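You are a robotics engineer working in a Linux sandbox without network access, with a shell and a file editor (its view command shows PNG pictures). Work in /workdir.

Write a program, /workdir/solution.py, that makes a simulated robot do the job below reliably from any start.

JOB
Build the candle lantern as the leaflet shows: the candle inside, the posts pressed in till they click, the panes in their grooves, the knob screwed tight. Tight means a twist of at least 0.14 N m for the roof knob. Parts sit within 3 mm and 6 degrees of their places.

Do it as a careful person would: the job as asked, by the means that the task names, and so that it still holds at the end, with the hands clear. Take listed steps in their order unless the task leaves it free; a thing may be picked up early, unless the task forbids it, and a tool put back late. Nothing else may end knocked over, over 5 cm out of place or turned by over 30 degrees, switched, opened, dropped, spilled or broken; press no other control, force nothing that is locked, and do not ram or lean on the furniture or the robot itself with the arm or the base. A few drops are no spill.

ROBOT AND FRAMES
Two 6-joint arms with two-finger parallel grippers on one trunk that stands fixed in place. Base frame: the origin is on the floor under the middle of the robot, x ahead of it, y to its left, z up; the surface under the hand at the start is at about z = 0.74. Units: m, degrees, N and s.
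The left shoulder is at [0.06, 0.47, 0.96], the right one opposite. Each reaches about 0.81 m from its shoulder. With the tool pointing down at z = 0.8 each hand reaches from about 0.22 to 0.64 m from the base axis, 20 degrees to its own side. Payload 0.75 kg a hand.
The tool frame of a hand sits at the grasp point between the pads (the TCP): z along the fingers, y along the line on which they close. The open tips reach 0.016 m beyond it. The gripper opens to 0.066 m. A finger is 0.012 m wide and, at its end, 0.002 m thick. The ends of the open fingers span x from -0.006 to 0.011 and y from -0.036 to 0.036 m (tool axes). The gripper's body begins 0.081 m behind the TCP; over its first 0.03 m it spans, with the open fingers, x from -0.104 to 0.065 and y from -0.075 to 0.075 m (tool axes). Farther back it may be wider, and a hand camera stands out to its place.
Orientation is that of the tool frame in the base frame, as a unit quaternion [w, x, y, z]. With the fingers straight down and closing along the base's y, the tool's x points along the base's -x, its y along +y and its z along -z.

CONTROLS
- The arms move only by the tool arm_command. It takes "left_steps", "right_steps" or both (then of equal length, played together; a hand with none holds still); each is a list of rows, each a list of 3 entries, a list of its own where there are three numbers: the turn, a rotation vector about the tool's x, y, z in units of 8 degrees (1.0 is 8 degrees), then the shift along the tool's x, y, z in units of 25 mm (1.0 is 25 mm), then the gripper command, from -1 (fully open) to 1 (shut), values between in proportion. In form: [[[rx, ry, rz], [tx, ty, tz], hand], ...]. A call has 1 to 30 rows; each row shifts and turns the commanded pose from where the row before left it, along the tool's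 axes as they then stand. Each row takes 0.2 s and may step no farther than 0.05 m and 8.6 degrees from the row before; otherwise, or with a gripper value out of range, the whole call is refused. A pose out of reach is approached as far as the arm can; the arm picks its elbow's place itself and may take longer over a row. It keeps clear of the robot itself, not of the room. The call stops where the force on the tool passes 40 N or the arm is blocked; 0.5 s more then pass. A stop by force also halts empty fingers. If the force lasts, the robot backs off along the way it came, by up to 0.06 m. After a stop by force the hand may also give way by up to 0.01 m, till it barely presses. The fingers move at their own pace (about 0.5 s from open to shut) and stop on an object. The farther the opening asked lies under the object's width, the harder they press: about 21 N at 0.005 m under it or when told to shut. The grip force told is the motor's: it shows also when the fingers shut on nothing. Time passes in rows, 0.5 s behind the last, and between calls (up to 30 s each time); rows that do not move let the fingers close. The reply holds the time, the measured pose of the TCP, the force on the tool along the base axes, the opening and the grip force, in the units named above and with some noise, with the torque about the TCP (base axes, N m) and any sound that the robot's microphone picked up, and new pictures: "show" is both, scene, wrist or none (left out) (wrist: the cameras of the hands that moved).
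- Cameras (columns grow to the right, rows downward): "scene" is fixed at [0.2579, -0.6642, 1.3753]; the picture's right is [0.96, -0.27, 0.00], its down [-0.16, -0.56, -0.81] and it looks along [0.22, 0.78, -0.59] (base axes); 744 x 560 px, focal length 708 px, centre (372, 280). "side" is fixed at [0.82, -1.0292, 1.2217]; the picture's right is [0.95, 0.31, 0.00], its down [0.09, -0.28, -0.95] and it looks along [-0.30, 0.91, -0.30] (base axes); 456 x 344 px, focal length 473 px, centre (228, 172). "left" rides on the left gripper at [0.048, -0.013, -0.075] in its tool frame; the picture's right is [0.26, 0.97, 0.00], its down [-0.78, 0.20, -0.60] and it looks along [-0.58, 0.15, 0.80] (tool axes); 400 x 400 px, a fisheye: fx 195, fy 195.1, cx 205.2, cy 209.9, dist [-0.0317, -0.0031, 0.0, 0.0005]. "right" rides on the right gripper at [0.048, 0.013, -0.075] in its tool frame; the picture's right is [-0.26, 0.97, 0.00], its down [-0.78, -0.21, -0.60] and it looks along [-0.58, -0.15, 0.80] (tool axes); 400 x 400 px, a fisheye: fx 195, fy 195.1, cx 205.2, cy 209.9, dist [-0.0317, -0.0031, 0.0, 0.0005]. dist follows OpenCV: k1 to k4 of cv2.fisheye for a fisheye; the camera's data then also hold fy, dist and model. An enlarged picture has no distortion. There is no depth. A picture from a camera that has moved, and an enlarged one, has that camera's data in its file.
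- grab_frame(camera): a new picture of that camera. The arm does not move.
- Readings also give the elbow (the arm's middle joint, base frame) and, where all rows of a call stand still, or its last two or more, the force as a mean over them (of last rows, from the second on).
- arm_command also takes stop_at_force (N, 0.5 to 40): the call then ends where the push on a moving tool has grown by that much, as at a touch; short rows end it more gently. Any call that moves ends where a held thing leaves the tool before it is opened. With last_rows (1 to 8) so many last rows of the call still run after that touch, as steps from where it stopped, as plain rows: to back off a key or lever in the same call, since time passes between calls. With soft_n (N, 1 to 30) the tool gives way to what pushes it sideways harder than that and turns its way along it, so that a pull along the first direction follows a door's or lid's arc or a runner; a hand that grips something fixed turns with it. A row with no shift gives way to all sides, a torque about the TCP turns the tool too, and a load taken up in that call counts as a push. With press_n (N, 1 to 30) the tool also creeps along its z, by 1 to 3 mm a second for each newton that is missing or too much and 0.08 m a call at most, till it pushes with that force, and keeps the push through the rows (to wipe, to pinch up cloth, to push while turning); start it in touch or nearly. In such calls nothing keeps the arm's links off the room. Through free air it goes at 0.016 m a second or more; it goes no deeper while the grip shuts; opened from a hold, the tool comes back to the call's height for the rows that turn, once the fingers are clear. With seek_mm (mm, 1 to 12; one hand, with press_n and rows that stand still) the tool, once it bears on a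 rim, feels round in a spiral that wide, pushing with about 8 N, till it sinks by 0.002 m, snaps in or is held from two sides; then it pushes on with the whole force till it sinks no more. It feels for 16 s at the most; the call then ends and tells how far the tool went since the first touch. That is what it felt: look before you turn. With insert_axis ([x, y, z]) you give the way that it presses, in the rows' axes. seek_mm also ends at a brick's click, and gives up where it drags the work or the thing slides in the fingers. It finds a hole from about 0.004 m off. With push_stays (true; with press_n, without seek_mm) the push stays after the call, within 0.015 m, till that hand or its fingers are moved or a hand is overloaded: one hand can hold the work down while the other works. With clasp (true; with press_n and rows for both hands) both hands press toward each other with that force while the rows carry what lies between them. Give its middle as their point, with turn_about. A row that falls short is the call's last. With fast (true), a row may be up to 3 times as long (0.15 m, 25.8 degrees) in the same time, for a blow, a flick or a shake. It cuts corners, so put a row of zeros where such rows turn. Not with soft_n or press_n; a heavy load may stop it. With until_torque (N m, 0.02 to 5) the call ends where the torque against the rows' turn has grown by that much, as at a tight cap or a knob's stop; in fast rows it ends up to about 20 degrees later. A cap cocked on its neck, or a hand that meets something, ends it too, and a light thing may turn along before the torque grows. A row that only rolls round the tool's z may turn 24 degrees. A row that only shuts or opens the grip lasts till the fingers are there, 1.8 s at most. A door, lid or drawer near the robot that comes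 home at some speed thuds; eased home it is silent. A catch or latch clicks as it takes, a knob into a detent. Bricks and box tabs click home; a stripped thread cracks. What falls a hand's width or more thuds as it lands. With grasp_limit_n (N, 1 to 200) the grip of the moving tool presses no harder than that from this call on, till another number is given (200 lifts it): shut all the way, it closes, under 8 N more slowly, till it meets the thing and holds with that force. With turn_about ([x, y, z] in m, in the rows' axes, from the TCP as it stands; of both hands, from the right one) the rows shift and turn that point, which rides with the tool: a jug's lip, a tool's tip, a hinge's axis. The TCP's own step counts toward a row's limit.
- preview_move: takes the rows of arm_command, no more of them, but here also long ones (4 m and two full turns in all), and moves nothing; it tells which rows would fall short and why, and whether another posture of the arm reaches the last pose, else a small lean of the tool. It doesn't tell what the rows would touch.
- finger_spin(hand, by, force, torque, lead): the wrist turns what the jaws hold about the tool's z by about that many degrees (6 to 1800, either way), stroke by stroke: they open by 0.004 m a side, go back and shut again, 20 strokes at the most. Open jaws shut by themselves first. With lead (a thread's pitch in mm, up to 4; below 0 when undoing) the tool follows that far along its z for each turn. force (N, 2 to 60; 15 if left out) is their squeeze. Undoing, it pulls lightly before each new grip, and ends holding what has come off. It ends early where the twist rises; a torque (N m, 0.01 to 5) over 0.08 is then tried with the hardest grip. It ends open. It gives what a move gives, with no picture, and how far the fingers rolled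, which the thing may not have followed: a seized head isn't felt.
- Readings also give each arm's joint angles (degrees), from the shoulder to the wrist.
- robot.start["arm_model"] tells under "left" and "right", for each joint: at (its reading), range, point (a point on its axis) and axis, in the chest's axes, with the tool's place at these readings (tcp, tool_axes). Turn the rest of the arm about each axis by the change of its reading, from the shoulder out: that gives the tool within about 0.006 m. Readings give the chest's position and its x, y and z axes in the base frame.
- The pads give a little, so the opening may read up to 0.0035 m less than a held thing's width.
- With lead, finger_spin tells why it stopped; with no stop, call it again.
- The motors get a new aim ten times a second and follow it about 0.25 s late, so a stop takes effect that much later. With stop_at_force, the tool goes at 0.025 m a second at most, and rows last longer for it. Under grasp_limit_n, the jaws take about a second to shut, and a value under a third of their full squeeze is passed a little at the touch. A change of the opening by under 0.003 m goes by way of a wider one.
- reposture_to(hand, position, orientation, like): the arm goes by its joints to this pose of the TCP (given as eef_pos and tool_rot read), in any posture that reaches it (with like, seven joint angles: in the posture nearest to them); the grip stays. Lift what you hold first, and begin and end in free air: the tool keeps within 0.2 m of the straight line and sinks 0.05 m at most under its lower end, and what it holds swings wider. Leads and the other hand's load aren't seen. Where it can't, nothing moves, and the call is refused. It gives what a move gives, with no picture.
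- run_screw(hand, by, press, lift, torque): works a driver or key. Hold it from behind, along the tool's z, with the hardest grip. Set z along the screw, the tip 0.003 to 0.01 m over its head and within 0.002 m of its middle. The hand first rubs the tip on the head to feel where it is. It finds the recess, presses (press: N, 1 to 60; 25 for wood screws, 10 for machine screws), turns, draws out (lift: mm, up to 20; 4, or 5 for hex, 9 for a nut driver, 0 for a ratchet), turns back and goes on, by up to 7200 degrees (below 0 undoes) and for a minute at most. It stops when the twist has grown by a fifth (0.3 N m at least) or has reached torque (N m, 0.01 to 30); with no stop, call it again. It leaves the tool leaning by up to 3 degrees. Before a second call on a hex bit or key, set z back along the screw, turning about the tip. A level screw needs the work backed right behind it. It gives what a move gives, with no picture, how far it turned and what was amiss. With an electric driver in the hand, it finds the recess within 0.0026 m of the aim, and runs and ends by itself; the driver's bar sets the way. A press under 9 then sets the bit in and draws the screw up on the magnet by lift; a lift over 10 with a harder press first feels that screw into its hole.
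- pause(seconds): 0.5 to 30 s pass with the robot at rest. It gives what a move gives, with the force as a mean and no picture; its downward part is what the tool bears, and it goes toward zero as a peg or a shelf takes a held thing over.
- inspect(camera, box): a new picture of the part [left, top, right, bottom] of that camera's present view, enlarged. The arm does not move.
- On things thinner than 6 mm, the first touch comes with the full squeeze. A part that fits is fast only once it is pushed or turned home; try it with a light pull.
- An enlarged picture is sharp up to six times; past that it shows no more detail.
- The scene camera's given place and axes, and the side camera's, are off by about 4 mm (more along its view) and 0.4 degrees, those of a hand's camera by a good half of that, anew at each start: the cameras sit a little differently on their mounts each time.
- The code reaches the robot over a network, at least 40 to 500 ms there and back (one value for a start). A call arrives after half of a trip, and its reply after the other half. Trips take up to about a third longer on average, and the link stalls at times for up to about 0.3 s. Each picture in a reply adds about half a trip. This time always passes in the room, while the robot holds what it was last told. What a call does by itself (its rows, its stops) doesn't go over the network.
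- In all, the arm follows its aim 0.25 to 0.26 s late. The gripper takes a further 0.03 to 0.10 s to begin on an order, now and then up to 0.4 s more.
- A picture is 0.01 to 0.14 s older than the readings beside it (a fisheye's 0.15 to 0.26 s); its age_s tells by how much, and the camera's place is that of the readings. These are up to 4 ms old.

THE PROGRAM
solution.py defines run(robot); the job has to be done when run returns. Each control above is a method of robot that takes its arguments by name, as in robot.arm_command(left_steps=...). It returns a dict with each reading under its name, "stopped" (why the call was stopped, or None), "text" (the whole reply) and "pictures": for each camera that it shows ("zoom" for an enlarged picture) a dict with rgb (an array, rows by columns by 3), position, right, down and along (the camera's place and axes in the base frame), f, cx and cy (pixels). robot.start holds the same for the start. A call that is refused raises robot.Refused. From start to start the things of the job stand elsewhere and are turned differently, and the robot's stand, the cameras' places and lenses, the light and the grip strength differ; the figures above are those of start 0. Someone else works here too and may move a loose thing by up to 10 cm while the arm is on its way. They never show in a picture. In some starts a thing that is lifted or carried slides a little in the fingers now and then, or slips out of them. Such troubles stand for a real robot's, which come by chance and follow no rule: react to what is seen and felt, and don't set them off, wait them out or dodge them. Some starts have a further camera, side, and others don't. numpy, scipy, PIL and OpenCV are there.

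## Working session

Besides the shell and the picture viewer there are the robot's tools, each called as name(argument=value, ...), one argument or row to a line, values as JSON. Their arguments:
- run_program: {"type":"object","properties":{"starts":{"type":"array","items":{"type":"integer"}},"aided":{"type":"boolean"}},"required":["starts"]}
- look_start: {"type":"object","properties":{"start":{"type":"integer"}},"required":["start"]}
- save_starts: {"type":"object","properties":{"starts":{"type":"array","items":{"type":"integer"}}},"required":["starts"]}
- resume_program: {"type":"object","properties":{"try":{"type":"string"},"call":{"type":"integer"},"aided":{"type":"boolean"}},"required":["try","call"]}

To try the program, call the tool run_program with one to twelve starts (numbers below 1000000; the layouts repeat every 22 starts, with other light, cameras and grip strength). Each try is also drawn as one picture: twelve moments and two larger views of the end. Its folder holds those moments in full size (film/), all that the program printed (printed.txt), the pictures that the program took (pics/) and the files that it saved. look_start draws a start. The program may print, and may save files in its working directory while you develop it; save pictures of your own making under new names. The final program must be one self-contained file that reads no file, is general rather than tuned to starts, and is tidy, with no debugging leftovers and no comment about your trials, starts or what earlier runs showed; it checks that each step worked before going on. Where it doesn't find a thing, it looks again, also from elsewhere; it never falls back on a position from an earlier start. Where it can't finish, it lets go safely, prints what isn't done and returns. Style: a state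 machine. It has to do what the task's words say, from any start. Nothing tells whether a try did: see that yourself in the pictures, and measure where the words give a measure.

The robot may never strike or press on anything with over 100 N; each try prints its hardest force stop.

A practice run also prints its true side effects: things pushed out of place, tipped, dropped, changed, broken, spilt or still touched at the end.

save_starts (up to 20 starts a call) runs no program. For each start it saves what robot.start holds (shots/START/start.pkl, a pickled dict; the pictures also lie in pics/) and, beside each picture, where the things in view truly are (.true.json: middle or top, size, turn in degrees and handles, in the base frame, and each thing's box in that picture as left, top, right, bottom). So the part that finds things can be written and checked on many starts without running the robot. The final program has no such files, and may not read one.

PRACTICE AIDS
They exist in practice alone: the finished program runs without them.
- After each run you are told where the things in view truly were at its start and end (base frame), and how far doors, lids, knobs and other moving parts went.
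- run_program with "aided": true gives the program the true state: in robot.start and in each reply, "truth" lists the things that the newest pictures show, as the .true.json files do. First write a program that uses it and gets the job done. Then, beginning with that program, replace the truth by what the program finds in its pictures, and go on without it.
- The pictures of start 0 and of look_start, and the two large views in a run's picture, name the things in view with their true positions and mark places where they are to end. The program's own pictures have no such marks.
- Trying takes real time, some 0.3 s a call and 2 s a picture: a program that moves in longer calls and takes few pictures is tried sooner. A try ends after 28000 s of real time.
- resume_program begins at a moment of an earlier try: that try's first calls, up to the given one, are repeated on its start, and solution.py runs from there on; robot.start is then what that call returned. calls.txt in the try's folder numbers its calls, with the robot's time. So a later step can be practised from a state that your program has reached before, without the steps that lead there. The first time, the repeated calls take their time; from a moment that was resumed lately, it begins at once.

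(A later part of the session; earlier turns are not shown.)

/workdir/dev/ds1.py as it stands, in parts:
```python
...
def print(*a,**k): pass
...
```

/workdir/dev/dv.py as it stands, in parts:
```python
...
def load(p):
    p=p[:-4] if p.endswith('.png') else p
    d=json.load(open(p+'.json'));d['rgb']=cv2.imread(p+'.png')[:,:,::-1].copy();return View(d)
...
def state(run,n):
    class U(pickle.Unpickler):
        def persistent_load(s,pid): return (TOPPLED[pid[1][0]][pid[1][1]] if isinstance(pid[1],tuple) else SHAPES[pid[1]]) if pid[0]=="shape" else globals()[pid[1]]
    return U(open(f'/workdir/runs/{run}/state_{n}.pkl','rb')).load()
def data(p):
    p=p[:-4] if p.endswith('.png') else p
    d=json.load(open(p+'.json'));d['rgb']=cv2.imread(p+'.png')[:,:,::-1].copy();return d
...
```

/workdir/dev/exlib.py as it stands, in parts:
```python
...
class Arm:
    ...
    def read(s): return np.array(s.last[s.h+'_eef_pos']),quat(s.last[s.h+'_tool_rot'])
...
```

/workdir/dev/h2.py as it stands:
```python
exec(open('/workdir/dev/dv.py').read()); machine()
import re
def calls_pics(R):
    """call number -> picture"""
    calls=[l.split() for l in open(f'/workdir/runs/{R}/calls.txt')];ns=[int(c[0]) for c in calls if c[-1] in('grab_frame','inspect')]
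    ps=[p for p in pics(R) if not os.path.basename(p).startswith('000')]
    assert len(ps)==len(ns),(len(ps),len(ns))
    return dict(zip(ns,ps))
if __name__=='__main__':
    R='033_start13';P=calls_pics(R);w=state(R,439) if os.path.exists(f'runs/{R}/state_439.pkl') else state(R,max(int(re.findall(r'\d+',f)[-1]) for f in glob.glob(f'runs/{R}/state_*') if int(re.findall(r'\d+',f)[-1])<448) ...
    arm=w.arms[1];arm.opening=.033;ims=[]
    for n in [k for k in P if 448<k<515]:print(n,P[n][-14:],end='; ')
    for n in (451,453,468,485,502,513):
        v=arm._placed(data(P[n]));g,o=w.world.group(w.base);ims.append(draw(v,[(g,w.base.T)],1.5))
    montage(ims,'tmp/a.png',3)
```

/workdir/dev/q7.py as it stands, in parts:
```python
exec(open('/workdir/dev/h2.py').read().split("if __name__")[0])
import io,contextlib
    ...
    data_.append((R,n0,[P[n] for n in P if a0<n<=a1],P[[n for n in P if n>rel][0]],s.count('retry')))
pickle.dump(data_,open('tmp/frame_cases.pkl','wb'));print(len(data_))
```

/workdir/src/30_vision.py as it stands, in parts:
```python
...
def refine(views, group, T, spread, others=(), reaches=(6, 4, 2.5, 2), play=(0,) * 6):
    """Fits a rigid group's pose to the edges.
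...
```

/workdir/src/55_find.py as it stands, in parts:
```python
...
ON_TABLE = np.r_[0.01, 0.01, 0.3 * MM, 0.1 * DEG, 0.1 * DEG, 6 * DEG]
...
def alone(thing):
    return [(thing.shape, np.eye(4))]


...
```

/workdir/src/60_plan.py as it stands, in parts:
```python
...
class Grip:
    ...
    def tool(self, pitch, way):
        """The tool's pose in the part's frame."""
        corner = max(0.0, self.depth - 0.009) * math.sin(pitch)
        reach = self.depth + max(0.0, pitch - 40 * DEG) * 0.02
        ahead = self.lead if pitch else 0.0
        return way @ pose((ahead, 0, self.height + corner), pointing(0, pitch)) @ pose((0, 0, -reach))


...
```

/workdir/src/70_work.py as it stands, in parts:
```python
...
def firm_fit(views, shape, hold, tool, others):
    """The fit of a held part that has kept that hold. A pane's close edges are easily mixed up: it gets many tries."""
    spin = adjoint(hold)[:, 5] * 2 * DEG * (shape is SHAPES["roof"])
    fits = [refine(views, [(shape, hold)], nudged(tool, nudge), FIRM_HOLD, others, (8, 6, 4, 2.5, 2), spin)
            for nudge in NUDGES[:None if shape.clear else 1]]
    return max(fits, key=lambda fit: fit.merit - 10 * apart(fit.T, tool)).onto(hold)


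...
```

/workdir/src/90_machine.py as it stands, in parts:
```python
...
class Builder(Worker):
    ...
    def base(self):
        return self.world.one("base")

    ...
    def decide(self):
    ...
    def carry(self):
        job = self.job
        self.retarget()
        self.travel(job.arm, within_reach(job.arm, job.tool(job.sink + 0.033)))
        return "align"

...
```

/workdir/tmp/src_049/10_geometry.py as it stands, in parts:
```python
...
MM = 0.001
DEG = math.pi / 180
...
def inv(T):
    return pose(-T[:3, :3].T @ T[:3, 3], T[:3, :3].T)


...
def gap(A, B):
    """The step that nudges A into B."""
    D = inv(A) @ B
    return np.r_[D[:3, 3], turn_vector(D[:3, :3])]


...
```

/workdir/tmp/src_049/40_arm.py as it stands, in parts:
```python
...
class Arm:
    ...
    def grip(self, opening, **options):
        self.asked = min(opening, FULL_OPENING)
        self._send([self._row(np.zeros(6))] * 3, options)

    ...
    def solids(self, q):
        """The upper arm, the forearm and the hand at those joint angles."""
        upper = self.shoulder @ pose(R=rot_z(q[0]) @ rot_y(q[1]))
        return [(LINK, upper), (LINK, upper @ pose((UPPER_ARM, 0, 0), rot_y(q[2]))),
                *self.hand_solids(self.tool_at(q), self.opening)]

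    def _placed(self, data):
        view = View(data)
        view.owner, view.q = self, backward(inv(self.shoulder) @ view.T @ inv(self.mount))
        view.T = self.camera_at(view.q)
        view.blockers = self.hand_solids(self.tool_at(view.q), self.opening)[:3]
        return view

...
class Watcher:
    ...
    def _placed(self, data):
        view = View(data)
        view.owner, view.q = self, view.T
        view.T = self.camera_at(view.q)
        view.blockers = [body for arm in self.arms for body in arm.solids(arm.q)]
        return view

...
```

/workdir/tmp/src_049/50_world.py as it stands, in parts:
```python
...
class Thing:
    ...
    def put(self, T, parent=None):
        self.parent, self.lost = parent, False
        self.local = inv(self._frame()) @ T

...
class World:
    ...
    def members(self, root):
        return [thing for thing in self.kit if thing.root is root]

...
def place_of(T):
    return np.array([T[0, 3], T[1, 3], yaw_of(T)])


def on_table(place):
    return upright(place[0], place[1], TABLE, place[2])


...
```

```bash
cd /workdir && cat > dev/q8.py <<'E'
exec(open('/workdir/dev/h2.py').read().split("if __name__")[0])
import io,contextlib
cases=pickle.load(open('tmp/frame_cases.pkl','rb'))
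def swollen(shape,m):
    s=copy.copy(shape);s.solids=[p-np.array([0,0,0,m]) for p in shape.solids];s.radius+=m;return s
res={}
for R,n0,looks,after,retries in cases:
    w=state(R,n0)
    if not hasattr(w.world,'clutter'): w.world.clutter=np.zeros((0,2))
    with contextlib.redirect_stdout(io.StringIO()): w.decide()
    job=w.job;arm=job.arm;fr=job.thing;B0=w.base.T.copy();hold=inv(job.carry.grasp)
    arm.opening=job.carry.grip.opening
    va=arm._placed(data(after));fr.put(job.goal,w.base)
    ft=refine([va],alone(fr),fr.T,np.r_[4*MM,4*MM,2*MM,3*DEG,3*DEG,3*DEG],w.world.solids([fr]))
    if ft.support<.7: continue
    truth_=ft.T
    arm.opening=.021
    vs=[arm._placed(data(p)) for p in looks];held=[]
    for v in vs:
        arm.q=v.q;fr.put(arm.tool@hold,arm);held.append(firm_fit([v],fr.shape,hold,arm.tool,w.world.solids([fr])).T)
    out={}
    for name,skip,m,only in(('prior',(),0,0),('now',(),0,9),('first',(),0,1),('mask',(),.0015,9),('mask first',(),.0015,1),('nocandle',('candle','socket'),0,9),('both',('candle','socket'),.0015,9),('both first',('candle','socket'),.0015,1),('both panes',('candle','socket','P'),.0015,9)):
        T=B0
        for v,H in list(zip(vs,held))[:only]:
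            w.base.put(T)
            mem=[t for t in w.world.members(w.base) if t.kind not in skip and (t.kind!='pane' or 'P' in skip)]
            g=[(t.shape,inv(T)@t.T) for t in mem];o=w.world.solids(mem+[fr])+[(swollen(fr.shape,m),H)]
            f=refine([v],g,T,ON_TABLE,o);T=on_table(place_of(f.T))
        d=gap(truth_,T@job.local);e=np.hypot(*d[:2])+abs(d[5])*.062*.7
        res.setdefault(name,[]).append((d[0]*1e3,d[1]*1e3,d[5]/DEG,e*1e3,retries,job.carry.pitch/DEG))
for k,v in res.items():
    v=np.array(v);print(k.ljust(11),len(v),'xy',np.percentile(np.hypot(v[:,0],v[:,1]),[50,75,90,100]).round(2),'yaw',np.percentile(abs(v[:,2]),[50,75,90,100]).round(2),'e',np.percentile(v[:,3],[50,75,90,100]).round(2),'retry',v[v[:,4]>0,3].round(1))
E
timeout 560 python3 dev/q8.py
```

```text
prior       49 xy [0.82 1.05 1.24 2.53] yaw [0.1  0.2  0.27 0.39] e [0.89 1.1  1.42 2.53] retry [1.4 0.9 0.9 0.5 0.6 0.9 1.1 1. ]
now         49 xy [0.6  0.78 0.99 1.45] yaw [0.11 0.17 0.26 0.86] e [0.68 0.9  1.11 2.1 ] retry [1.5 1.  2.1 0.5 0.3 0.7 0.8 1.2]
first       49 xy [0.59 0.84 1.04 2.  ] yaw [0.16 0.26 0.38 0.89] e [0.68 1.05 1.28 2.02] retry [0.2 2.  1.5 0.5 0.6 0.7 1.9 1.2]
mask        49 xy [0.61 0.89 1.1  1.68] yaw [0.17 0.25 0.37 1.04] e [0.7  0.95 1.47 2.47] retry [1.5 1.  2.5 0.5 0.4 0.7 0.7 1.1]
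mask first  49 xy [0.64 0.95 1.15 2.06] yaw [0.19 0.27 0.4  1.05] e [0.71 1.14 1.54 2.08] retry [0.4 2.1 1.8 0.5 1.  0.7 1.7 1.2]
nocandle    49 xy [0.59 0.84 0.97 2.35] yaw [0.13 0.19 0.33 2.57] e [0.66 0.89 1.1  4.29] retry [1.3 1.  1.4 0.5 0.6 0.7 0.8 1.1]
both        49 xy [0.61 0.89 1.08 3.69] yaw [0.18 0.32 0.69 1.26] e [0.76 1.09 1.7  4.64] retry [1.3 1.  2.1 0.5 1.3 0.7 1.8 1.1]
both first  49 xy [0.64 0.95 1.27 2.31] yaw [0.21 0.35 0.51 1.29] e [0.71 1.16 1.74 2.75] retry [0.6 2.  1.6 0.5 1.5 0.7 2.4 1.2]
both panes  49 xy [0.69 0.93 1.41 2.1 ] yaw [0.18 0.34 0.5  1.13] e [0.84 1.15 1.71 2.26] retry [2.3 1.  1.7 0.5 1.4 0.7 1.1 1. ]
```

```bash
cd /workdir && python3 - <<'E'
s=open('dev/q8.py').read()
a=s.index("    for name,skip,m,only in");b=s.index("        T=B0")
s=s[:a]+"    for name,skip,m,only,sx,sy in(('now',(),0,9,10,6),('y.1',(),0,9,10,.1),('y.04',(),0,9,10,.04),('x.3y.04',(),0,9,.3,.04),('x.1y.04',(),0,9,.1,.04),('nc y.04',('candle','socket'),0,9,10,.04),('nc x.3y.04',('candle','socket'),0,9,.3,.04),('nc x.1y.04',('candle','socket'),0,9,.1,.04)):\n"+s[b:]
s=s.replace("refine([v],g,T,ON_TABLE,o)","refine([v],g,T,np.r_[sx*MM,sx*MM,ON_TABLE[2:5],sy*DEG],o)")
open('dev/q9.py','w').write(s)
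E
timeout 560 python3 dev/q9.py; grep -n "track base" runs/053_start285/log.txt | awk -F: '$1>490' | head -12;  grep -n "EDGE_TRUST" src/30_vision.py | head -1; sed -n 711,738p runs/053_start285/log.txt | grep -v settle
```

```text
now         49 xy [0.6  0.78 0.99 1.45] yaw [0.11 0.17 0.26 0.86] e [0.68 0.9  1.11 2.1 ] retry [1.5 1.  2.1 0.5 0.3 0.7 0.8 1.2]
y.1         49 xy [0.59 0.78 0.95 1.19] yaw [0.11 0.19 0.24 0.37] e [0.69 0.82 1.04 1.43] retry [1.4 1.  0.8 0.5 0.5 0.7 0.8 1.1]
y.04        49 xy [0.59 0.76 0.95 1.21] yaw [0.1  0.2  0.27 0.38] e [0.7  0.84 1.03 1.46] retry [1.5 1.  0.8 0.4 0.5 0.7 0.8 1. ]
x.3y.04     49 xy [0.52 0.71 0.98 1.33] yaw [0.1  0.2  0.27 0.39] e [0.6  0.85 1.11 1.33] retry [1.1 1.1 0.7 0.5 0.4 0.7 1.1 1. ]
x.1y.04     49 xy [0.61 0.85 1.1  2.34] yaw [0.1  0.2  0.27 0.4 ] e [0.69 0.96 1.32 2.34] retry [1.3 1.  0.8 0.5 0.5 0.7 1.  1. ]
nc y.04     49 xy [0.56 0.71 0.91 1.12] yaw [0.1  0.2  0.27 0.38] e [0.64 0.78 1.01 1.37] retry [1.4 1.  0.4 0.4 0.6 0.7 0.7 1. ]
nc x.3y.04  49 xy [0.56 0.72 0.97 1.42] yaw [0.1  0.2  0.27 0.4 ] e [0.6  0.91 1.12 1.42] retry [1.1 1.1 0.8 0.5 0.5 0.7 1.3 1. ]
nc x.1y.04  49 xy [0.61 0.86 1.11 2.36] yaw [0.1  0.2  0.27 0.4 ] e [0.69 0.94 1.34 2.36] retry [1.3 1.  0.8 0.5 0.6 0.7 1.1 1. ]
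492:  track base 0.77 0.54 1603 [-0.28  0.16  0.73] [-0.07  0.07  0.01]
502:  track base 0.75 0.56 1415 [0.11 0.2  0.42] [-0.04  0.03  0.01]
510:  track base 0.79 0.57 862 [-0.33 -0.28  0.35] [-0.06  0.01 -0.18]
523:  track base 0.72 0.45 270 [-0.27 -0.86  0.03] [ 0.01 -0.01 -0.18]
526:  track base 0.79 0.5 246 [ 0.01  0.12 -0.04] [-0.   -0.03 -0.12]
536:  track base 0.73 0.47 229 [-0.3  -0.28  0.14] [-0.01  0.01  3.83]
538:  track base 0.69 0.44 236 [-0.38  0.25  0.09] [-0.    0.01  0.81]
547:  track base 0.66 0.42 238 [-0.09 -1.78  0.04] [-0.01  0.01 -0.76]
551:  track base 0.82 0.52 393 [1.61 3.24 0.08] [-0.03  0.05 -3.43]
554:  track base 0.84 0.54 258 [-0.7  -0.4   0.09] [0.03 0.   0.12]
563:  track base 0.74 0.42 431 [0.09 0.12 0.02] [ 0.03 -0.02  0.13]
580:  track base 0.82 0.56 560 [0.3  0.8  0.71] [-0.02  0.03  0.23]
5:EDGE_TRUST = 0.5
insert: the frame does not go in
== state 671 recover t=1225.4 cpu=115
  review base 0.5 3496 [-0.47  1.58  0.1 ] [-0.02 -0.07  0.83]
  review roof 0.64 981 [-0.64  0.69  0.1 ] [0.   0.02 0.31]
  review post rack 0.57 364 [-0.23  0.19  0.06] [ 0.   -0.02 -0.1 ]
  review pane rack 0.63 628 [-0.17  0.8  -0.  ] [ 0.   -0.01 -0.09]
  review knob 0.62 122 [-0.24 -0.49 -0.  ] [-0. -0.  0.]
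-- carry #683 t=1251.6
-- align #686 t=1265.4
  track base 0.81 0.45 351 [0.03 0.58 0.04] [-0.01 -0.01  0.65]
  hold 0.93 0.68 148 [ 0.67  0.72 -2.97] [ 0.34  1.03 -0.  ] 21.1
  track base 0.72 0.47 260 [ 0.14 -1.66  0.03] [ 0.04 -0.01 -1.58]
  hold 0.92 0.7 152 [ 0.43  0.38 -2.95] [0.34 1.06 0.01] 21.1
  aligned 1.37 [-0.03 -0.43  1.82] off [ 0.    0.52 13.18] [0.36 0.32 0.34]
  track base 0.72 0.48 231 [0.09 0.83 0.14] [0.04 0.   0.8 ]
  hold 0.91 0.71 152 [ 0.52  0.67 -3.19] [0.37 1.08 0.  ] 21.1
  aligned 0.68 [ 0.13 -0.41 -0.22] off [-0.13  0.48 15.22] [0.01 0.05 0.  ]
-- insert #698 t=1278.7
  lower 0.0 push None: [ 1.33 -0.88  6.32] [-0.41 -0.45 -0.1 ] [-0.2  0.8 -0.9] 21.1
  lower 0.0 push 8: [-0.07  0.05  0.53] [-0.01  0.06  0.13] [-4.7  5.2  5.2] 21.1
-- release #700 t=1283.9
  track base 0.83 0.48 384 [0.19 0.4  0.1 ] [ 0.01  0.03 -0.13]
```

```bash
cd /workdir && cat dev/harness.py; cat dev/y3.py dev/y4.py | head -40; grep -n "SOCKET_FLOOR\|RECESS_DEPTH =" src/20_shapes.py | head -3; sed -n 1,76p src/50_world.py
```

```text
# ================================================================ DEV
import pickle, time, os, traceback
np.set_printoptions(precision=4, suppress=True, linewidth=200)
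class Counting:
    def __init__(s, r): s._r = r; s.start = r.start; s.n = 0; s.last = r.start; s.truth = {}; s.note(r.start)
    def note(s, out):
        if out.get("truth"): s.truth = out["truth"]
    def __getattr__(s, k):
        if k.startswith("_"): raise AttributeError(k)
        f = getattr(s._r, k)
        if k == "Refused": return f
        def g(**a):
            out = f(**a); s.n += 1; s.note(out)
            if "t" in out: s.last = out
            txt = out.get("text", "")
            extra = [l for l in txt.split("\n") if l and not l.startswith(("t:", "left_", "right_", "left joints", "right joints", "stops so far", "chest", "truth", "It is shown", "Shown", "Picture")) and k not in ("grab_frame", "inspect")]
            if extra: print("   #%d %s: %s" % (s.n, k, " | ".join(extra)[:400]))
            return out
        return g
NAMES = {'lantern base':'base','candle socket':'socket','red pillar candle':'candle','amber glass pane':'pane','top frame':'frame','lantern roof':'roof','lantern post':'post','roof knob':'knob','post rack':'post rack','pane rack':'pane rack'}
def things_of(t): return t["things"] if isinstance(t, dict) else t
def say_truth(rob, kind):
    rob.grab_frame(camera="scene")
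    for t in things_of(rob.truth):
        if NAMES.get(t["name"]) in kind: print("   TRUE", t["name"], t["centre"], t["yaw"], "tilt", t["tilt"], t["foot_top_z"])
def show(T): return f"[{T[0,3]*1000:.1f} {T[1,3]*1000:.1f} {T[2,3]*1000:.1f}] yaw {yaw_of(T)/DEG:.1f} lean {np.round(T[:2,2]/DEG,1)}"
def fmt(g): return f"{np.round(g[:3]*1000,2)} {np.round(g[3:]/DEG,2)}"
_pic = [0]
def overlay(view, items, tag, others=()):
    sc = 2 if view.width <= 400 else 1.2
    im = cv2.resize(view.rgb[:, :, ::-1], None, fx=sc, fy=sc, interpolation=cv2.INTER_CUBIC)
    for k, (g, T) in enumerate(items):
        for p in Outline(view, g, T, others).pixels:
            cv2.circle(im, tuple(np.rint(((p+.5)*sc-.5)*16).astype(int)), 14, [(255,255,0),(0,255,0),(255,0,255)][k%3], -1, cv2.LINE_AA, 4)
    _pic[0] += 1; cv2.putText(im, f"{_pic[0]} {tag}", (5, 22), 0, .7, (255, 255, 255), 2); cv2.imwrite(f"v{_pic[0]:03d}.jpg", im)
def snap(w, point, tag, r=0.05):
    v = w.scene.look(); z = w.scene.zoom(v, np.array(point) + np.array([[r,r,r],[-r,-r,-r],[r,-r,0],[-r,r,0]]))
    overlay(z, [], tag)
def all_shapes(): return {**SHAPES, **{(k, i): s for k in TOPPLED for i, s in enumerate(TOPPLED[k])}}
def dump(w, tag):
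    objs = [w] + w.arms + [w.scene]; rob = w.robot
    for o in objs: o.robot = None
    class P(pickle.Pickler):
        def persistent_id(s, o):
            if isinstance(o, Shape): return ("shape", next(k for k, v in all_shapes().items() if v is o))
            if isinstance(o, type) and globals().get(o.__name__) is o and o.__module__ == Shape.__module__: return ("class", o.__name__)
    with open(f"state_{rob.n}.pkl", "wb") as f: P(f).dump(w)
    for o in objs: o.robot = rob
    print(f"== state {rob.n} {tag} t={rob.last.get('t')} cpu={time.process_time():.0f}")
def undump(data, rob):
    import io
    class U(pickle.Unpickler):
        def persistent_load(s, pid): return all_shapes()[pid[1]] if pid[0] == "shape" else globals()[pid[1]]
    w = U(io.BytesIO(data)).load()
    for o in [w] + w.arms + [w.scene]: o.robot = rob
    for t in w.world.kit: t.__dict__.setdefault("unsure", False)
    w.world.__dict__.setdefault("clutter", np.zeros((0, 2)))
    if w.job: w.job.__dict__.setdefault("slides", 0)
    return w

def dev_others(w, view, thing):
    out = []
    for o in w.world.roots():
        if o is not thing.root:
            g, others = w.world.group(o); f = refine([view], g, o.T, ON_TABLE, others)
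            if f.count: out.append(f"{o.kind} {f.support:.2f}/{f.match:.2f}/{f.count}/{apart(f.T, o.T)*1000:.0f}")
    print("  others", ", ".join(out))
def truth_list(rob): return [(NAMES[t["name"]], t) for t in things_of(rob.truth) if t["name"] in NAMES] if rob.truth else []
def dev_state(w, state):
    rob = w.robot
    if state in ("decide", "recover"): dump(w, state)
    else: print(f"-- {state} #{rob.n} t={rob.last.get('t')}")
    if state in ("decide", "recover", "report") and rob.truth and w.world.things:
        rob.grab_frame(camera="scene"); L = truth_list(rob); bad = []
        for t in w.world.things:
            c = [u for n, u in L if n == t.kind]
            if not c: continue
            mid = apply(t.T, t.shape.middle); u = min(c, key=lambda u: norm(np.array(u["centre"]) - mid))
            dz = u["foot_top_z"][0] + (0.012 if t.kind == "post" else 0) - t.T[2, 3]; d = norm(np.array(u["centre"][:2]) - mid[:2])
            if d > 0.013 or abs(dz) > 0.0014 or u["tilt"] > 3: bad.append(f"{t.kind} d={d*1000:.0f} dz={dz*1000:.0f} tilt={u['tilt']} at {u['centre']}")
        if bad: print("  !!TRUTH", "; ".join(bad))
def dev_snap(w, view): overlay(view, [], "recover #%d" % w.robot.n)
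import builtins, sys
_log = []
def print(*a, **k):
    line = " ".join(map(str, a))
    with open("log.txt", "a") as f: f.write(line + "\n")
    if re.match(r"(\w+: |not |END|Trace)", line): _log.append(line.replace("; the commanded pose is now the measured one", "")[:110])
import re
def run(robot):
    rob = Counting(robot)
    try:
        if STATE: rob.n = CALL; w = undump(STATE, rob); w.work(RESUME(w))
        else: w = Builder(rob); w.work()
    except Exception: print(traceback.format_exc()); _log.append(traceback.format_exc()[-300:])
    else: print("END filled", sum(s.part is not None for s in w.seats), "calls", rob.n, "t", rob.last.get("t"), "cpu %.0f" % time.process_time())
    builtins.print("\n".join(_log[-5:]))
def RESUME(w): return "decide"
def topple(w, kind, tilt, way):
    """dev: lay the part down"""
    thing = w.world.one(kind); grip = GRIPS[kind]; obstacles = w.world.solids([thing]); best = None
    pinch = apply(thing.shape.stance, (0, 0, grip.height))
    spots = sorted(free_spots(w.world, thing), key=lambda T: apart(T, thing.T))[:12]
    for arm in w.arms:
        for lean in np.arange(-50, 51, 10) * DEG:
            for roll in (0, math.pi):
                for a in ([0] if thing.shape.tilt else np.arange(0, 360, 20) * DEG):
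                    if abs(thing.shape.tilt - lean - tilt) > 52 * DEG: continue
                    grasp = pose(R=rot_z(a)) @ pose(pinch, pointing(0, -lean) @ rot_z(roll)) @ pose((0, 0, -grip.depth - 0.003))
                    take = best_stance(arm, [thing.T @ grasp], 0.03, grip.opening, obstacles, best.merit if best else 0.02)
                    if not take: continue
                    st = SHAPES[kind].toppled(tilt).stance @ inv(thing.shape.stance) @ pose(R=rot_z(-a))
                    ends = [upright(*T[:3, 3], (way + d) * DEG) @ st for T in spots for d in (0, -20, 20)]
                    leave = best_stance(arm, [e @ grasp for e in ends], 0.02, grip.opening, obstacles, best.merit if best else 0.02)
                    if leave: best = Carry(min(take[0], leave[0]), thing, grip, arm, lean, grasp, ends[leave[1]])
    if best is None:
        w.job = Job(plan_relay(w.world, w.arms, thing, sorted(free_spots(w.world, thing), key=lambda T: norm(T[:2, 3] - (0.33, -0.13))))); w.fetch(); w.carry(); w.align(); w.insert(); w.release()
        return topple(w, kind, tilt, way + 30)
    w.job = Job(best); w.fetch(); w.carry(); w.align(); w.lower(0.0, push=4)
    w.job.thing.put(w.job.goal); w.withdraw(w.job.carry); w.rise(w.job.arm, 0.03)
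    thing.put(on_table((*w.job.origin[1][:2, 3], 0)))
    say_truth(w.robot, [kind])
PLAN = [("candle", 90, 200), ("knob", 70, 20), ("candle", 90, 60), ("knob", 90, -100), ("candle", 90, -60)]
def RESUME(w): return "decide"
_decide = Builder.decide
def decide(self):
    if any(t.unsure or t.shape.tilt for t in self.world.roots()): self.job = None; return "examine"
    if self.world.lost(): print("LOST"); return None
    if not PLAN: return None
    kind, tilt, way = PLAN.pop(0); print("#### TOPPLE", kind, tilt, way); self.troubles = 0
    topple(self, kind, tilt * DEG, way)
    return "recover"
Builder.decide = decide
def RESUME(w):
    done = []
    old = Builder.start_knob
    def start_knob(self):
        ok = old(self)
113:RECESS_DEPTH = 4.0
114:SOCKET_FLOOR = 3.0


# ---------------------------------------------------------------- what is known of the table

LOOSE_KINDS = ("base", "frame", "roof", "post rack", "pane rack", "candle", "socket", "knob")
LEFT_WALL = 0.61
LEAFLET_FOOT = 0.725
LEAFLET_LEAN = 30 * DEG


class Thing:
    """A part or a rack. It rides with its parent, a thing or an arm, if it has one."""

    def __init__(self, kind, parent=None, at=(0, 0, 0)):
        self.kind, self.shape = kind, SHAPES[kind]
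        self.parent, self.local = parent, pose(np.array(at) * MM)
        self.home, self.lost, self.nests = None, parent is None, ()
        self.hauled, self.failures, self.unsure = 0, [], False

    def put(self, T, parent=None):
        self.parent, self.lost = parent, False
        self.local = inv(self._frame()) @ T

    def lose(self, *nests):
        """It has to be looked for, on the table and in these nests: each a holder, or None, and a pose in it."""
        self.put(self.T)
        self.lost, self.nests = True, nests

    def _frame(self):
        if self.parent is None:
            return np.eye(4)
        return self.parent.tool if isinstance(self.parent, Arm) else self.parent.T

    @property
    def T(self):
        return self._frame() @ self.local

    @property
    def root(self):
        return self.parent.root if isinstance(self.parent, Thing) else self


class World:
    """The kit, the large things first, the table's near edge and its clutter. A thing is lost until it is seen."""

    def __init__(self):
        self.kit = [Thing(kind) for kind in LOOSE_KINDS]
        post_rack, pane_rack = self.one("post rack"), self.one("pane rack")
        self.kit += [Thing("post", post_rack, (sx * RACK_SPAN, sy * RACK_SPAN, RACK_TOP)) for sx, sy in CORNERS]
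        self.kit += [Thing("pane", pane_rack, (0, y, SLOT_FLOOR)) for y in SLOTS]
        self.edge = self.clutter = None

    @property
    def things(self):
        return [thing for thing in self.kit if not thing.root.lost]

    def lost(self):
        return [thing for thing in self.kit if thing.lost]

    def all(self, kind):
        return [thing for thing in self.things if thing.kind == kind]

    def one(self, kind):
        return next(thing for thing in self.kit if thing.kind == kind)

    def roots(self):
        return [thing for thing in self.things if thing.parent is None]

    def children(self, parent):
        return [thing for thing in self.kit if thing.parent is parent]

    def members(self, root):
        return [thing for thing in self.kit if thing.root is root]

    def solids(self, without=()):
        return [(thing.shape, thing.T) for thing in self.things if thing not in without]
```

```bash
cd /workdir; ls; wc -l src/*; ls runs | tail -20
```

```text
build.py
dev
montage.py
pics
runs
shots
solution.py
src
start0
tmp
   115 src/10_geometry.py
   307 src/20_shapes.py
   218 src/30_vision.py
   295 src/40_arm.py
   190 src/50_world.py
   171 src/55_find.py
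   397 src/60_plan.py
   262 src/70_work.py
   562 src/90_machine.py
  2517 total
051_start270
051_start271
051_start272
051_start273
051_start274
051_start275
051_start276
051_start277
053_start266
053_start278
053_start279
053_start280
053_start281
053_start282
053_start283
053_start284
053_start285
053_start286
053_start287
053_start288
```

```bash
cd /workdir; cat src/70_work.py
```

```text
# ---------------------------------------------------------------- handling

FIRM_HOLD = np.r_[1.5 * MM, 0.8 * MM, 0.8 * MM, 0.3 * DEG, 0.5 * DEG, 0.3 * DEG]
LOOSE_HOLD = np.r_[3 * MM, 0.8 * MM, 3 * MM, 0.3 * DEG, 4 * DEG, 0.3 * DEG]
NUDGES = np.array([(x, y, 0, 0, 0, 0) for x in (0, -1.2, 1.2, -2.4, 2.4) for y in (0, -0.7, 0.7)]) * MM
SLIDES = np.array([(along, across) for along in np.arange(-8, 29, 1.5) for across in np.arange(-8, 8.1, 1.0)]) * MM
WORK_AREA = np.array([(x, y, z) for x in (0.24, 0.72) for y in (-0.3, 0.36) for z in (TABLE, TABLE + 0.11)])
# Where each hand may wait: x, y and heading.
RESTS = {"left": ((0.28, 0.48, 0), (0.45, 0.48, 0)),
         "right": ((0.25, -0.70, -50), (0.11, -0.76, -80), (0.50, -0.55, 0))}
# Where the left hand looks from: x, y, z, heading, pitch and roll. The right hand mirrors it.
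SURVEY = ((0.40, 0.22, 0.99, 0, 25, 0), (0.50, 0.16, 0.97, -35, 15, 0), (0.36, 0.10, 1.00, 40, 30, 0),
          (0.47, 0.02, 0.98, 5, 35, 0), (0.33, 0.03, 0.98, -30, 15, 0), (0.54, 0.24, 1.00, 30, 5, 0),
          (0.42, 0.14, 1.02, -55, 25, 0), (0.50, 0.08, 0.93, 0, 25, 145), (0.50, 0.08, 0.93, 0, 25, -145))


def top_of(thing):
    return apply(thing.T, thing.shape.corners)[:, 2].max() + (0.009 if thing.kind in ("post", "roof") else 0)


def rest_pose(arm, eye):
    """The place to wait in which the arm hides the least of the table from that eye."""
    def hidden(T):
        tiles = np.array([(x, y, TABLE) for x, y in TILES])
        return np.any([shape.hides(apply(inv(where), tiles), apply(inv(where), eye))
                       for shape, where in arm.solids(arm.joints(T))], axis=0).sum() // 4
    return min((pose((x, y, 1.0), pointing(heading * DEG)) for x, y, heading in RESTS[arm.name]), key=hidden)


def firm_fit(views, shape, hold, tool, others):
    """The fit of a held part that has kept that hold. A pane's close edges are easily mixed up: it gets many tries."""
    spin = adjoint(hold)[:, 5] * 2 * DEG * (shape is SHAPES["roof"])
    fits = [refine(views, [(shape, hold)], nudged(tool, nudge), FIRM_HOLD, others, (8, 6, 4, 2.5, 2), spin)
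            for nudge in NUDGES[:None if shape.clear else 1]]
    return max(fits, key=lambda fit: fit.merit - 10 * apart(fit.T, tool)).onto(hold)


def slid_fit(views, shape, hold, tool, others):
    """The best fit of a held part among all the ways in which it may have slid and swung from that hold.

    A slide upward is the less likely. The roof is held by its round chimney, so it may also have spun.
    """
    group, spins = [(shape, hold)], np.arange(-12, 13, 4) * DEG if shape is SHAPES["roof"] else np.zeros(1)
    down = unit(-tool[2, :3] * (1, 0, 1))
    starts = []
    for band in np.arange(-28, 29, 4):
        swings = np.array([pose(R=rot_y((band + tip) * DEG)) for tip in (-4 / 3, 0, 4 / 3)])
        for shifts in np.array_split(SLIDES @ np.array([down, np.cross((0, 1, 0), down)]), 4):
            poses = tool @ swings.repeat(len(shifts), 0)
            poses[:, :3, 3] += np.tile(shifts, (3, 1)) @ tool[:3, :3].T
            outlines = [Outline(view, group, tool @ pose(shifts.mean(0), rot_y(band * DEG)), others) for view in views]
            for spin in (spun(hold, angle) @ inv(hold) for angle in spins):
                scores = mean_scores(outlines, poses @ spin, 2)
                starts.append((scores.max(), poses[scores.argmax()] @ spin))
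    starts.sort(key=lambda start: -start[0])
    play = adjoint(hold)[:, 5] * spins.max() / 4
    fits = [refine(views, group, T, LOOSE_HOLD, others, play=play) for _, T in starts[:16]]
    best = max(fits, key=lambda fit: fit.merit - 4 * max(0.0, fit.T[2, 3] - tool[2, 3])).onto(hold)
    return max(best, firm_fit(views, shape, inv(tool) @ best.T, tool, others), key=lambda fit: fit.merit)


class Worker:
    """The two arms, the room's camera and the picture of the table that they share."""

    def __init__(self, robot):
        self.robot = robot
        self.arms = [Arm(robot, "left"), Arm(robot, "right")]
        self.scene = Watcher(robot, "scene", self.arms)
        self.rests = {arm: rest_pose(arm, View(robot.start["pictures"]["scene"]).T[:3, 3]) for arm in self.arms}
        self.world = World()
        self.troubles = 0

    def other(self, arm):
        return self.arms[arm is self.arms[0]]

    def park(self, arm):
        if apart(arm.tool, self.rests[arm]) > 0.05:
            arm.follow(plan_path(self.world, arm, self.rests[arm], 0.04))

    def travel(self, arm, goal):
        self.park(self.other(arm))
        arm.follow(plan_path(self.world, arm, goal, 0.025 if arm.held else 0.04))

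    def rise(self, arm, height, pace=0.01):
        arm.glide(within_reach(arm, lifted(arm.tool, height)), pace, free=False)

    def scene_view(self):
        return self.scene.zoom(self.scene.look(), WORK_AREA)

    def overview(self):
        """The work area as the room's camera sees it, with both arms out of the way."""
        for arm in self.arms:
            self.park(arm)
        return self.scene_view()

    def view_from(self, arm, T):
        """A picture by the hand's camera from that pose of the tool, or from as near to it as is easy and safe."""
        T = within_reach(arm, T, EASE)
        while clearance(arm.hand_solids(T, arm.asked), self.world.solids()) < 0.04:
            T = within_reach(arm, lifted(T, 0.02), EASE)
        self.travel(arm, T)
        return arm.look()

    def survey_views(self, arm, stations=SURVEY):
        views = []
        for x, y, z, heading, pitch, roll in stations:
            point = (x, y * arm.side, z)
            T = pose(point, pointing(arm.heading_to(point) + heading * DEG * arm.side, pitch * DEG))
            views.append(self.view_from(arm, spun(T, roll * DEG)))
        return views

    def close_views(self, arm, thing):
        """Enlarged pictures of a small thing from two sides, with the fingers pointing at it."""
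        middle, size, views = apply(thing.T, thing.shape.middle), thing.shape.radius + 0.016, []
        for heading in arm.heading_to(middle) + np.array([-35, 35]) * DEG:
            poses = [pose(middle, pointing(heading, pitch * DEG)) @ pose((0, 0, -0.07)) for pitch in (5, 15, 25, 35)]
            view = self.view_from(arm, next((T for T in poses if arm.slack(T) > EASE), poses[-1]))
            views.append(arm.zoom(view, [middle + (sx * size, sy * size, 0) for sx, sy in CORNERS]))
        return views

    def look_round(self):
        """Views by the room's camera and by each empty hand; after each further trouble from other stations."""
        views, first = [self.overview()], 1 + 3 * max(0, self.troubles - 1)
        dev_snap(self, views[0])  #D
        for arm in self.arms:
            views += [] if arm.held else self.survey_views(arm, [SURVEY[(first + k) % 7] for k in range(3)])
        return views

    def review(self, scanned, views):
        """Checks each thing on the table against the views, and searches the scanned ones for those that are lost."""
        world = self.world
        for thing in world.roots():
            group, others = world.group(thing)
            fit = refine(views, group, thing.T, ON_TABLE, others)
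            print("  review", thing.kind, round(fit.match, 2), fit.count, fmt(gap(thing.T, fit.T)))  #D
            if fit.match > PRESENT:
                thing.put(on_table(place_of(fit.T)))
            elif fit.count > 20:
                thing.lose()
        for thing in world.lost():
            find(scanned, views, world, thing)

    def map_table(self, fixed, moving):
        """Finds the flaws of the arms and cameras from the things, and more things from the mended views."""
        world, views = self.world, fixed + moving
        for _ in range(3):
            for view in moving:
                aim_view(view, world)
            for thing, supports in calibrate(views, world).items():
                if thing.kind not in FOLDS or np.median(supports or [0]) < 0.65:
                    thing.lose((None, thing.T))
            missing = [thing for thing in world.lost() if thing.kind in FOLDS]
            self.review(fixed + moving[2::3], views)
            if all(thing.lost for thing in missing):
                break
        supports = calibrate(views, world, reaches=(3, 2))
        print("  supports", {t.kind: round(float(np.median(s)), 2) for t, s in supports.items() if s})  #D
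        return views

    def check_neighbours(self, view, thing):
        """Makes sure that the things which the view shows large still stand where they did."""
        for other in self.world.roots():
            if other is not thing.root and other.shape.radius > 0.1 * norm(other.T[:3, 3] - view.T[:3, 3]):
                group, others = self.world.group(other)
                fit = refine([view], group, other.T, ON_TABLE, others)
                if fit.count: print("  other", other.kind, round(fit.match, 2), fit.count)  #D
                if fit.count > 40 and fit.match < 0.25:
                    raise Trouble(f"the {other.kind} is not where it was")

    def track(self, views, thing, without=None):
        """Brings the place of a thing on the table, with all that rides on it, up to date."""
        root = thing.root
        group, others = self.world.group(root, without)
        fit = refine(views, group, root.T, ON_TABLE, others)
        for _ in range(2):
            if fit.support < 0.6 or fit.match < PRESENT:
                start, _ = sweep(views, group, fit.T, 0.02, 0.001, np.arange(-9, 10, 3) * DEG, others)
                fit = max(fit, refine(views, group, start, ON_TABLE, others), key=lambda f: f.match)
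        print("  track", root.kind, round(fit.support, 2), round(fit.match, 2), fit.count, fmt(gap(root.T, fit.T)))  #D
        if fit.support < 0.45 or fit.match < PRESENT or fit.count < 15:
            raise Trouble(f"the {root.kind} is not where it was")
        root.put(on_table(place_of(fit.T)))

    def check_grip(self, arm):
        if not GRIPS[arm.held.kind].holds(arm.opening):
            raise Trouble(f"the {arm.held.kind} has left the fingers")

    def hold_views(self, arm):
        """The hand's picture of the part that it holds; of a long one also the far end enlarged."""
        thing, view = arm.held, arm.look()
        if thing.kind not in ("post", "pane"):
            return [view]
        return [view, arm.zoom(view, apply(thing.T, thing.shape.corners[thing.shape.corners[:, 2] < 0.02]))]

    def check_hold(self, arm, views):
        """Brings the held part's place in the fingers up to date; it may have slid or tipped between the pads."""
        self.check_grip(arm)
        thing, others = arm.held, self.world.solids([arm.held])
        fit = firm_fit(views, thing.shape, arm.holds[-1], arm.tool, others)
        print("  hold", round(fit.support, 2), round(fit.match, 2), fit.count, fmt(gap(arm.tool, fit.T @ inv(arm.holds[-1]))), round(arm.opening * 1000, 1))  #D
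        if fit.support < 0.85:
            formers = arm.holds[:1] + arm.holds[1:][-2:]
            fits = [firm_fit(views, thing.shape, hold, arm.tool, others) for hold in formers[:-1]]
            fits += [slid_fit(views, thing.shape, hold, arm.tool, others) for hold in formers]
            slid = max(fits, key=lambda fit: fit.merit)
            print("   slid?", round(slid.support, 2), round(slid.match, 2), fmt(gap(arm.tool, slid.T @ inv(arm.holds[-1]))))  #D
            if slid.support > 0.6 and slid.merit > fit.merit + 0.15:
                fit = slid
                arm.holds.append(inv(arm.tool) @ fit.T)
        thing.put(fit.T, arm)
        return fit

    def pinch(self, carry):
        """Goes over the part, looks where it is, comes down and shuts the fingers on it."""
        thing, arm, grip = carry.thing, carry.arm, carry.grip
        height = max(0.04, top_of(thing) + 0.035 - (thing.T @ carry.grasp)[2, 3])
        arm.asked = grip.opening
        self.travel(arm, within_reach(arm, lifted(thing.T @ carry.grasp, height)))
        view = arm.look()
        self.track([view], thing)
        if not self.troubles:
            self.check_neighbours(view, thing)
        arm.settle(within_reach(arm, lifted(thing.T @ carry.grasp, height - 0.012)), 2 * MM, 3 * MM, tries=2)
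        miss = arm.settle(thing.T @ carry.grasp, 0.8 * MM, 1.5 * MM, tries=3)
        if norm(miss) > 6 * MM:
            raise Trouble(f"the hand does not get to the {thing.kind}")
        if thing.kind == "base":
            arm.glide(thing.T @ carry.grasp, free=False, push=-grip.push * UP)
            miss = gap(thing.T @ carry.grasp, arm.tool)[:3]  #D
        arm.grip(0.0, grasp_limit_n=200)
        print("  pinch", thing.kind, "miss", (miss * 1000).round(1), "opening %.1f" % (arm.opening * 1000))  #D
        if not grip.holds(arm.opening):
            raise Trouble(f"the fingers missed the {thing.kind}")

    def take(self, carry):
        thing, arm = carry.thing, carry.arm
        self.pinch(carry)
        off = gap(arm.tool, thing.T @ carry.grasp) * (1, 0, 1, 0, 1, thing.kind == "roof")
        arm.held, arm.holds = thing, [nudged(np.eye(4), off) @ inv(carry.grasp)]
        thing.put(arm.tool @ arm.holds[0], arm)

    def back_off(self, arm):
        """Takes a hand up from whatever it touches. It keeps a part that it still holds."""
        if arm.held and not GRIPS[arm.held.kind].holds(arm.opening):
            arm.held.lose()
            arm.held = None
        if apart(arm.tool, self.rests[arm]) > 0.05:
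            arm.friction = Friction()
            arm.relax()
            if not arm.held:
                arm.grip(max(arm.asked, arm.opening + 0.012))
            self.rise(arm, 0.05)

    def withdraw(self, carry):
        """Opens the fingers and draws them up clear of the part."""
        arm = carry.arm
        arm.relax()
        arm.grip(carry.grip.opening)
        arm.held = None
        self.rise(arm, max(0.03, top_of(carry.thing) + 0.045 - arm.tool[2, 3]))
```

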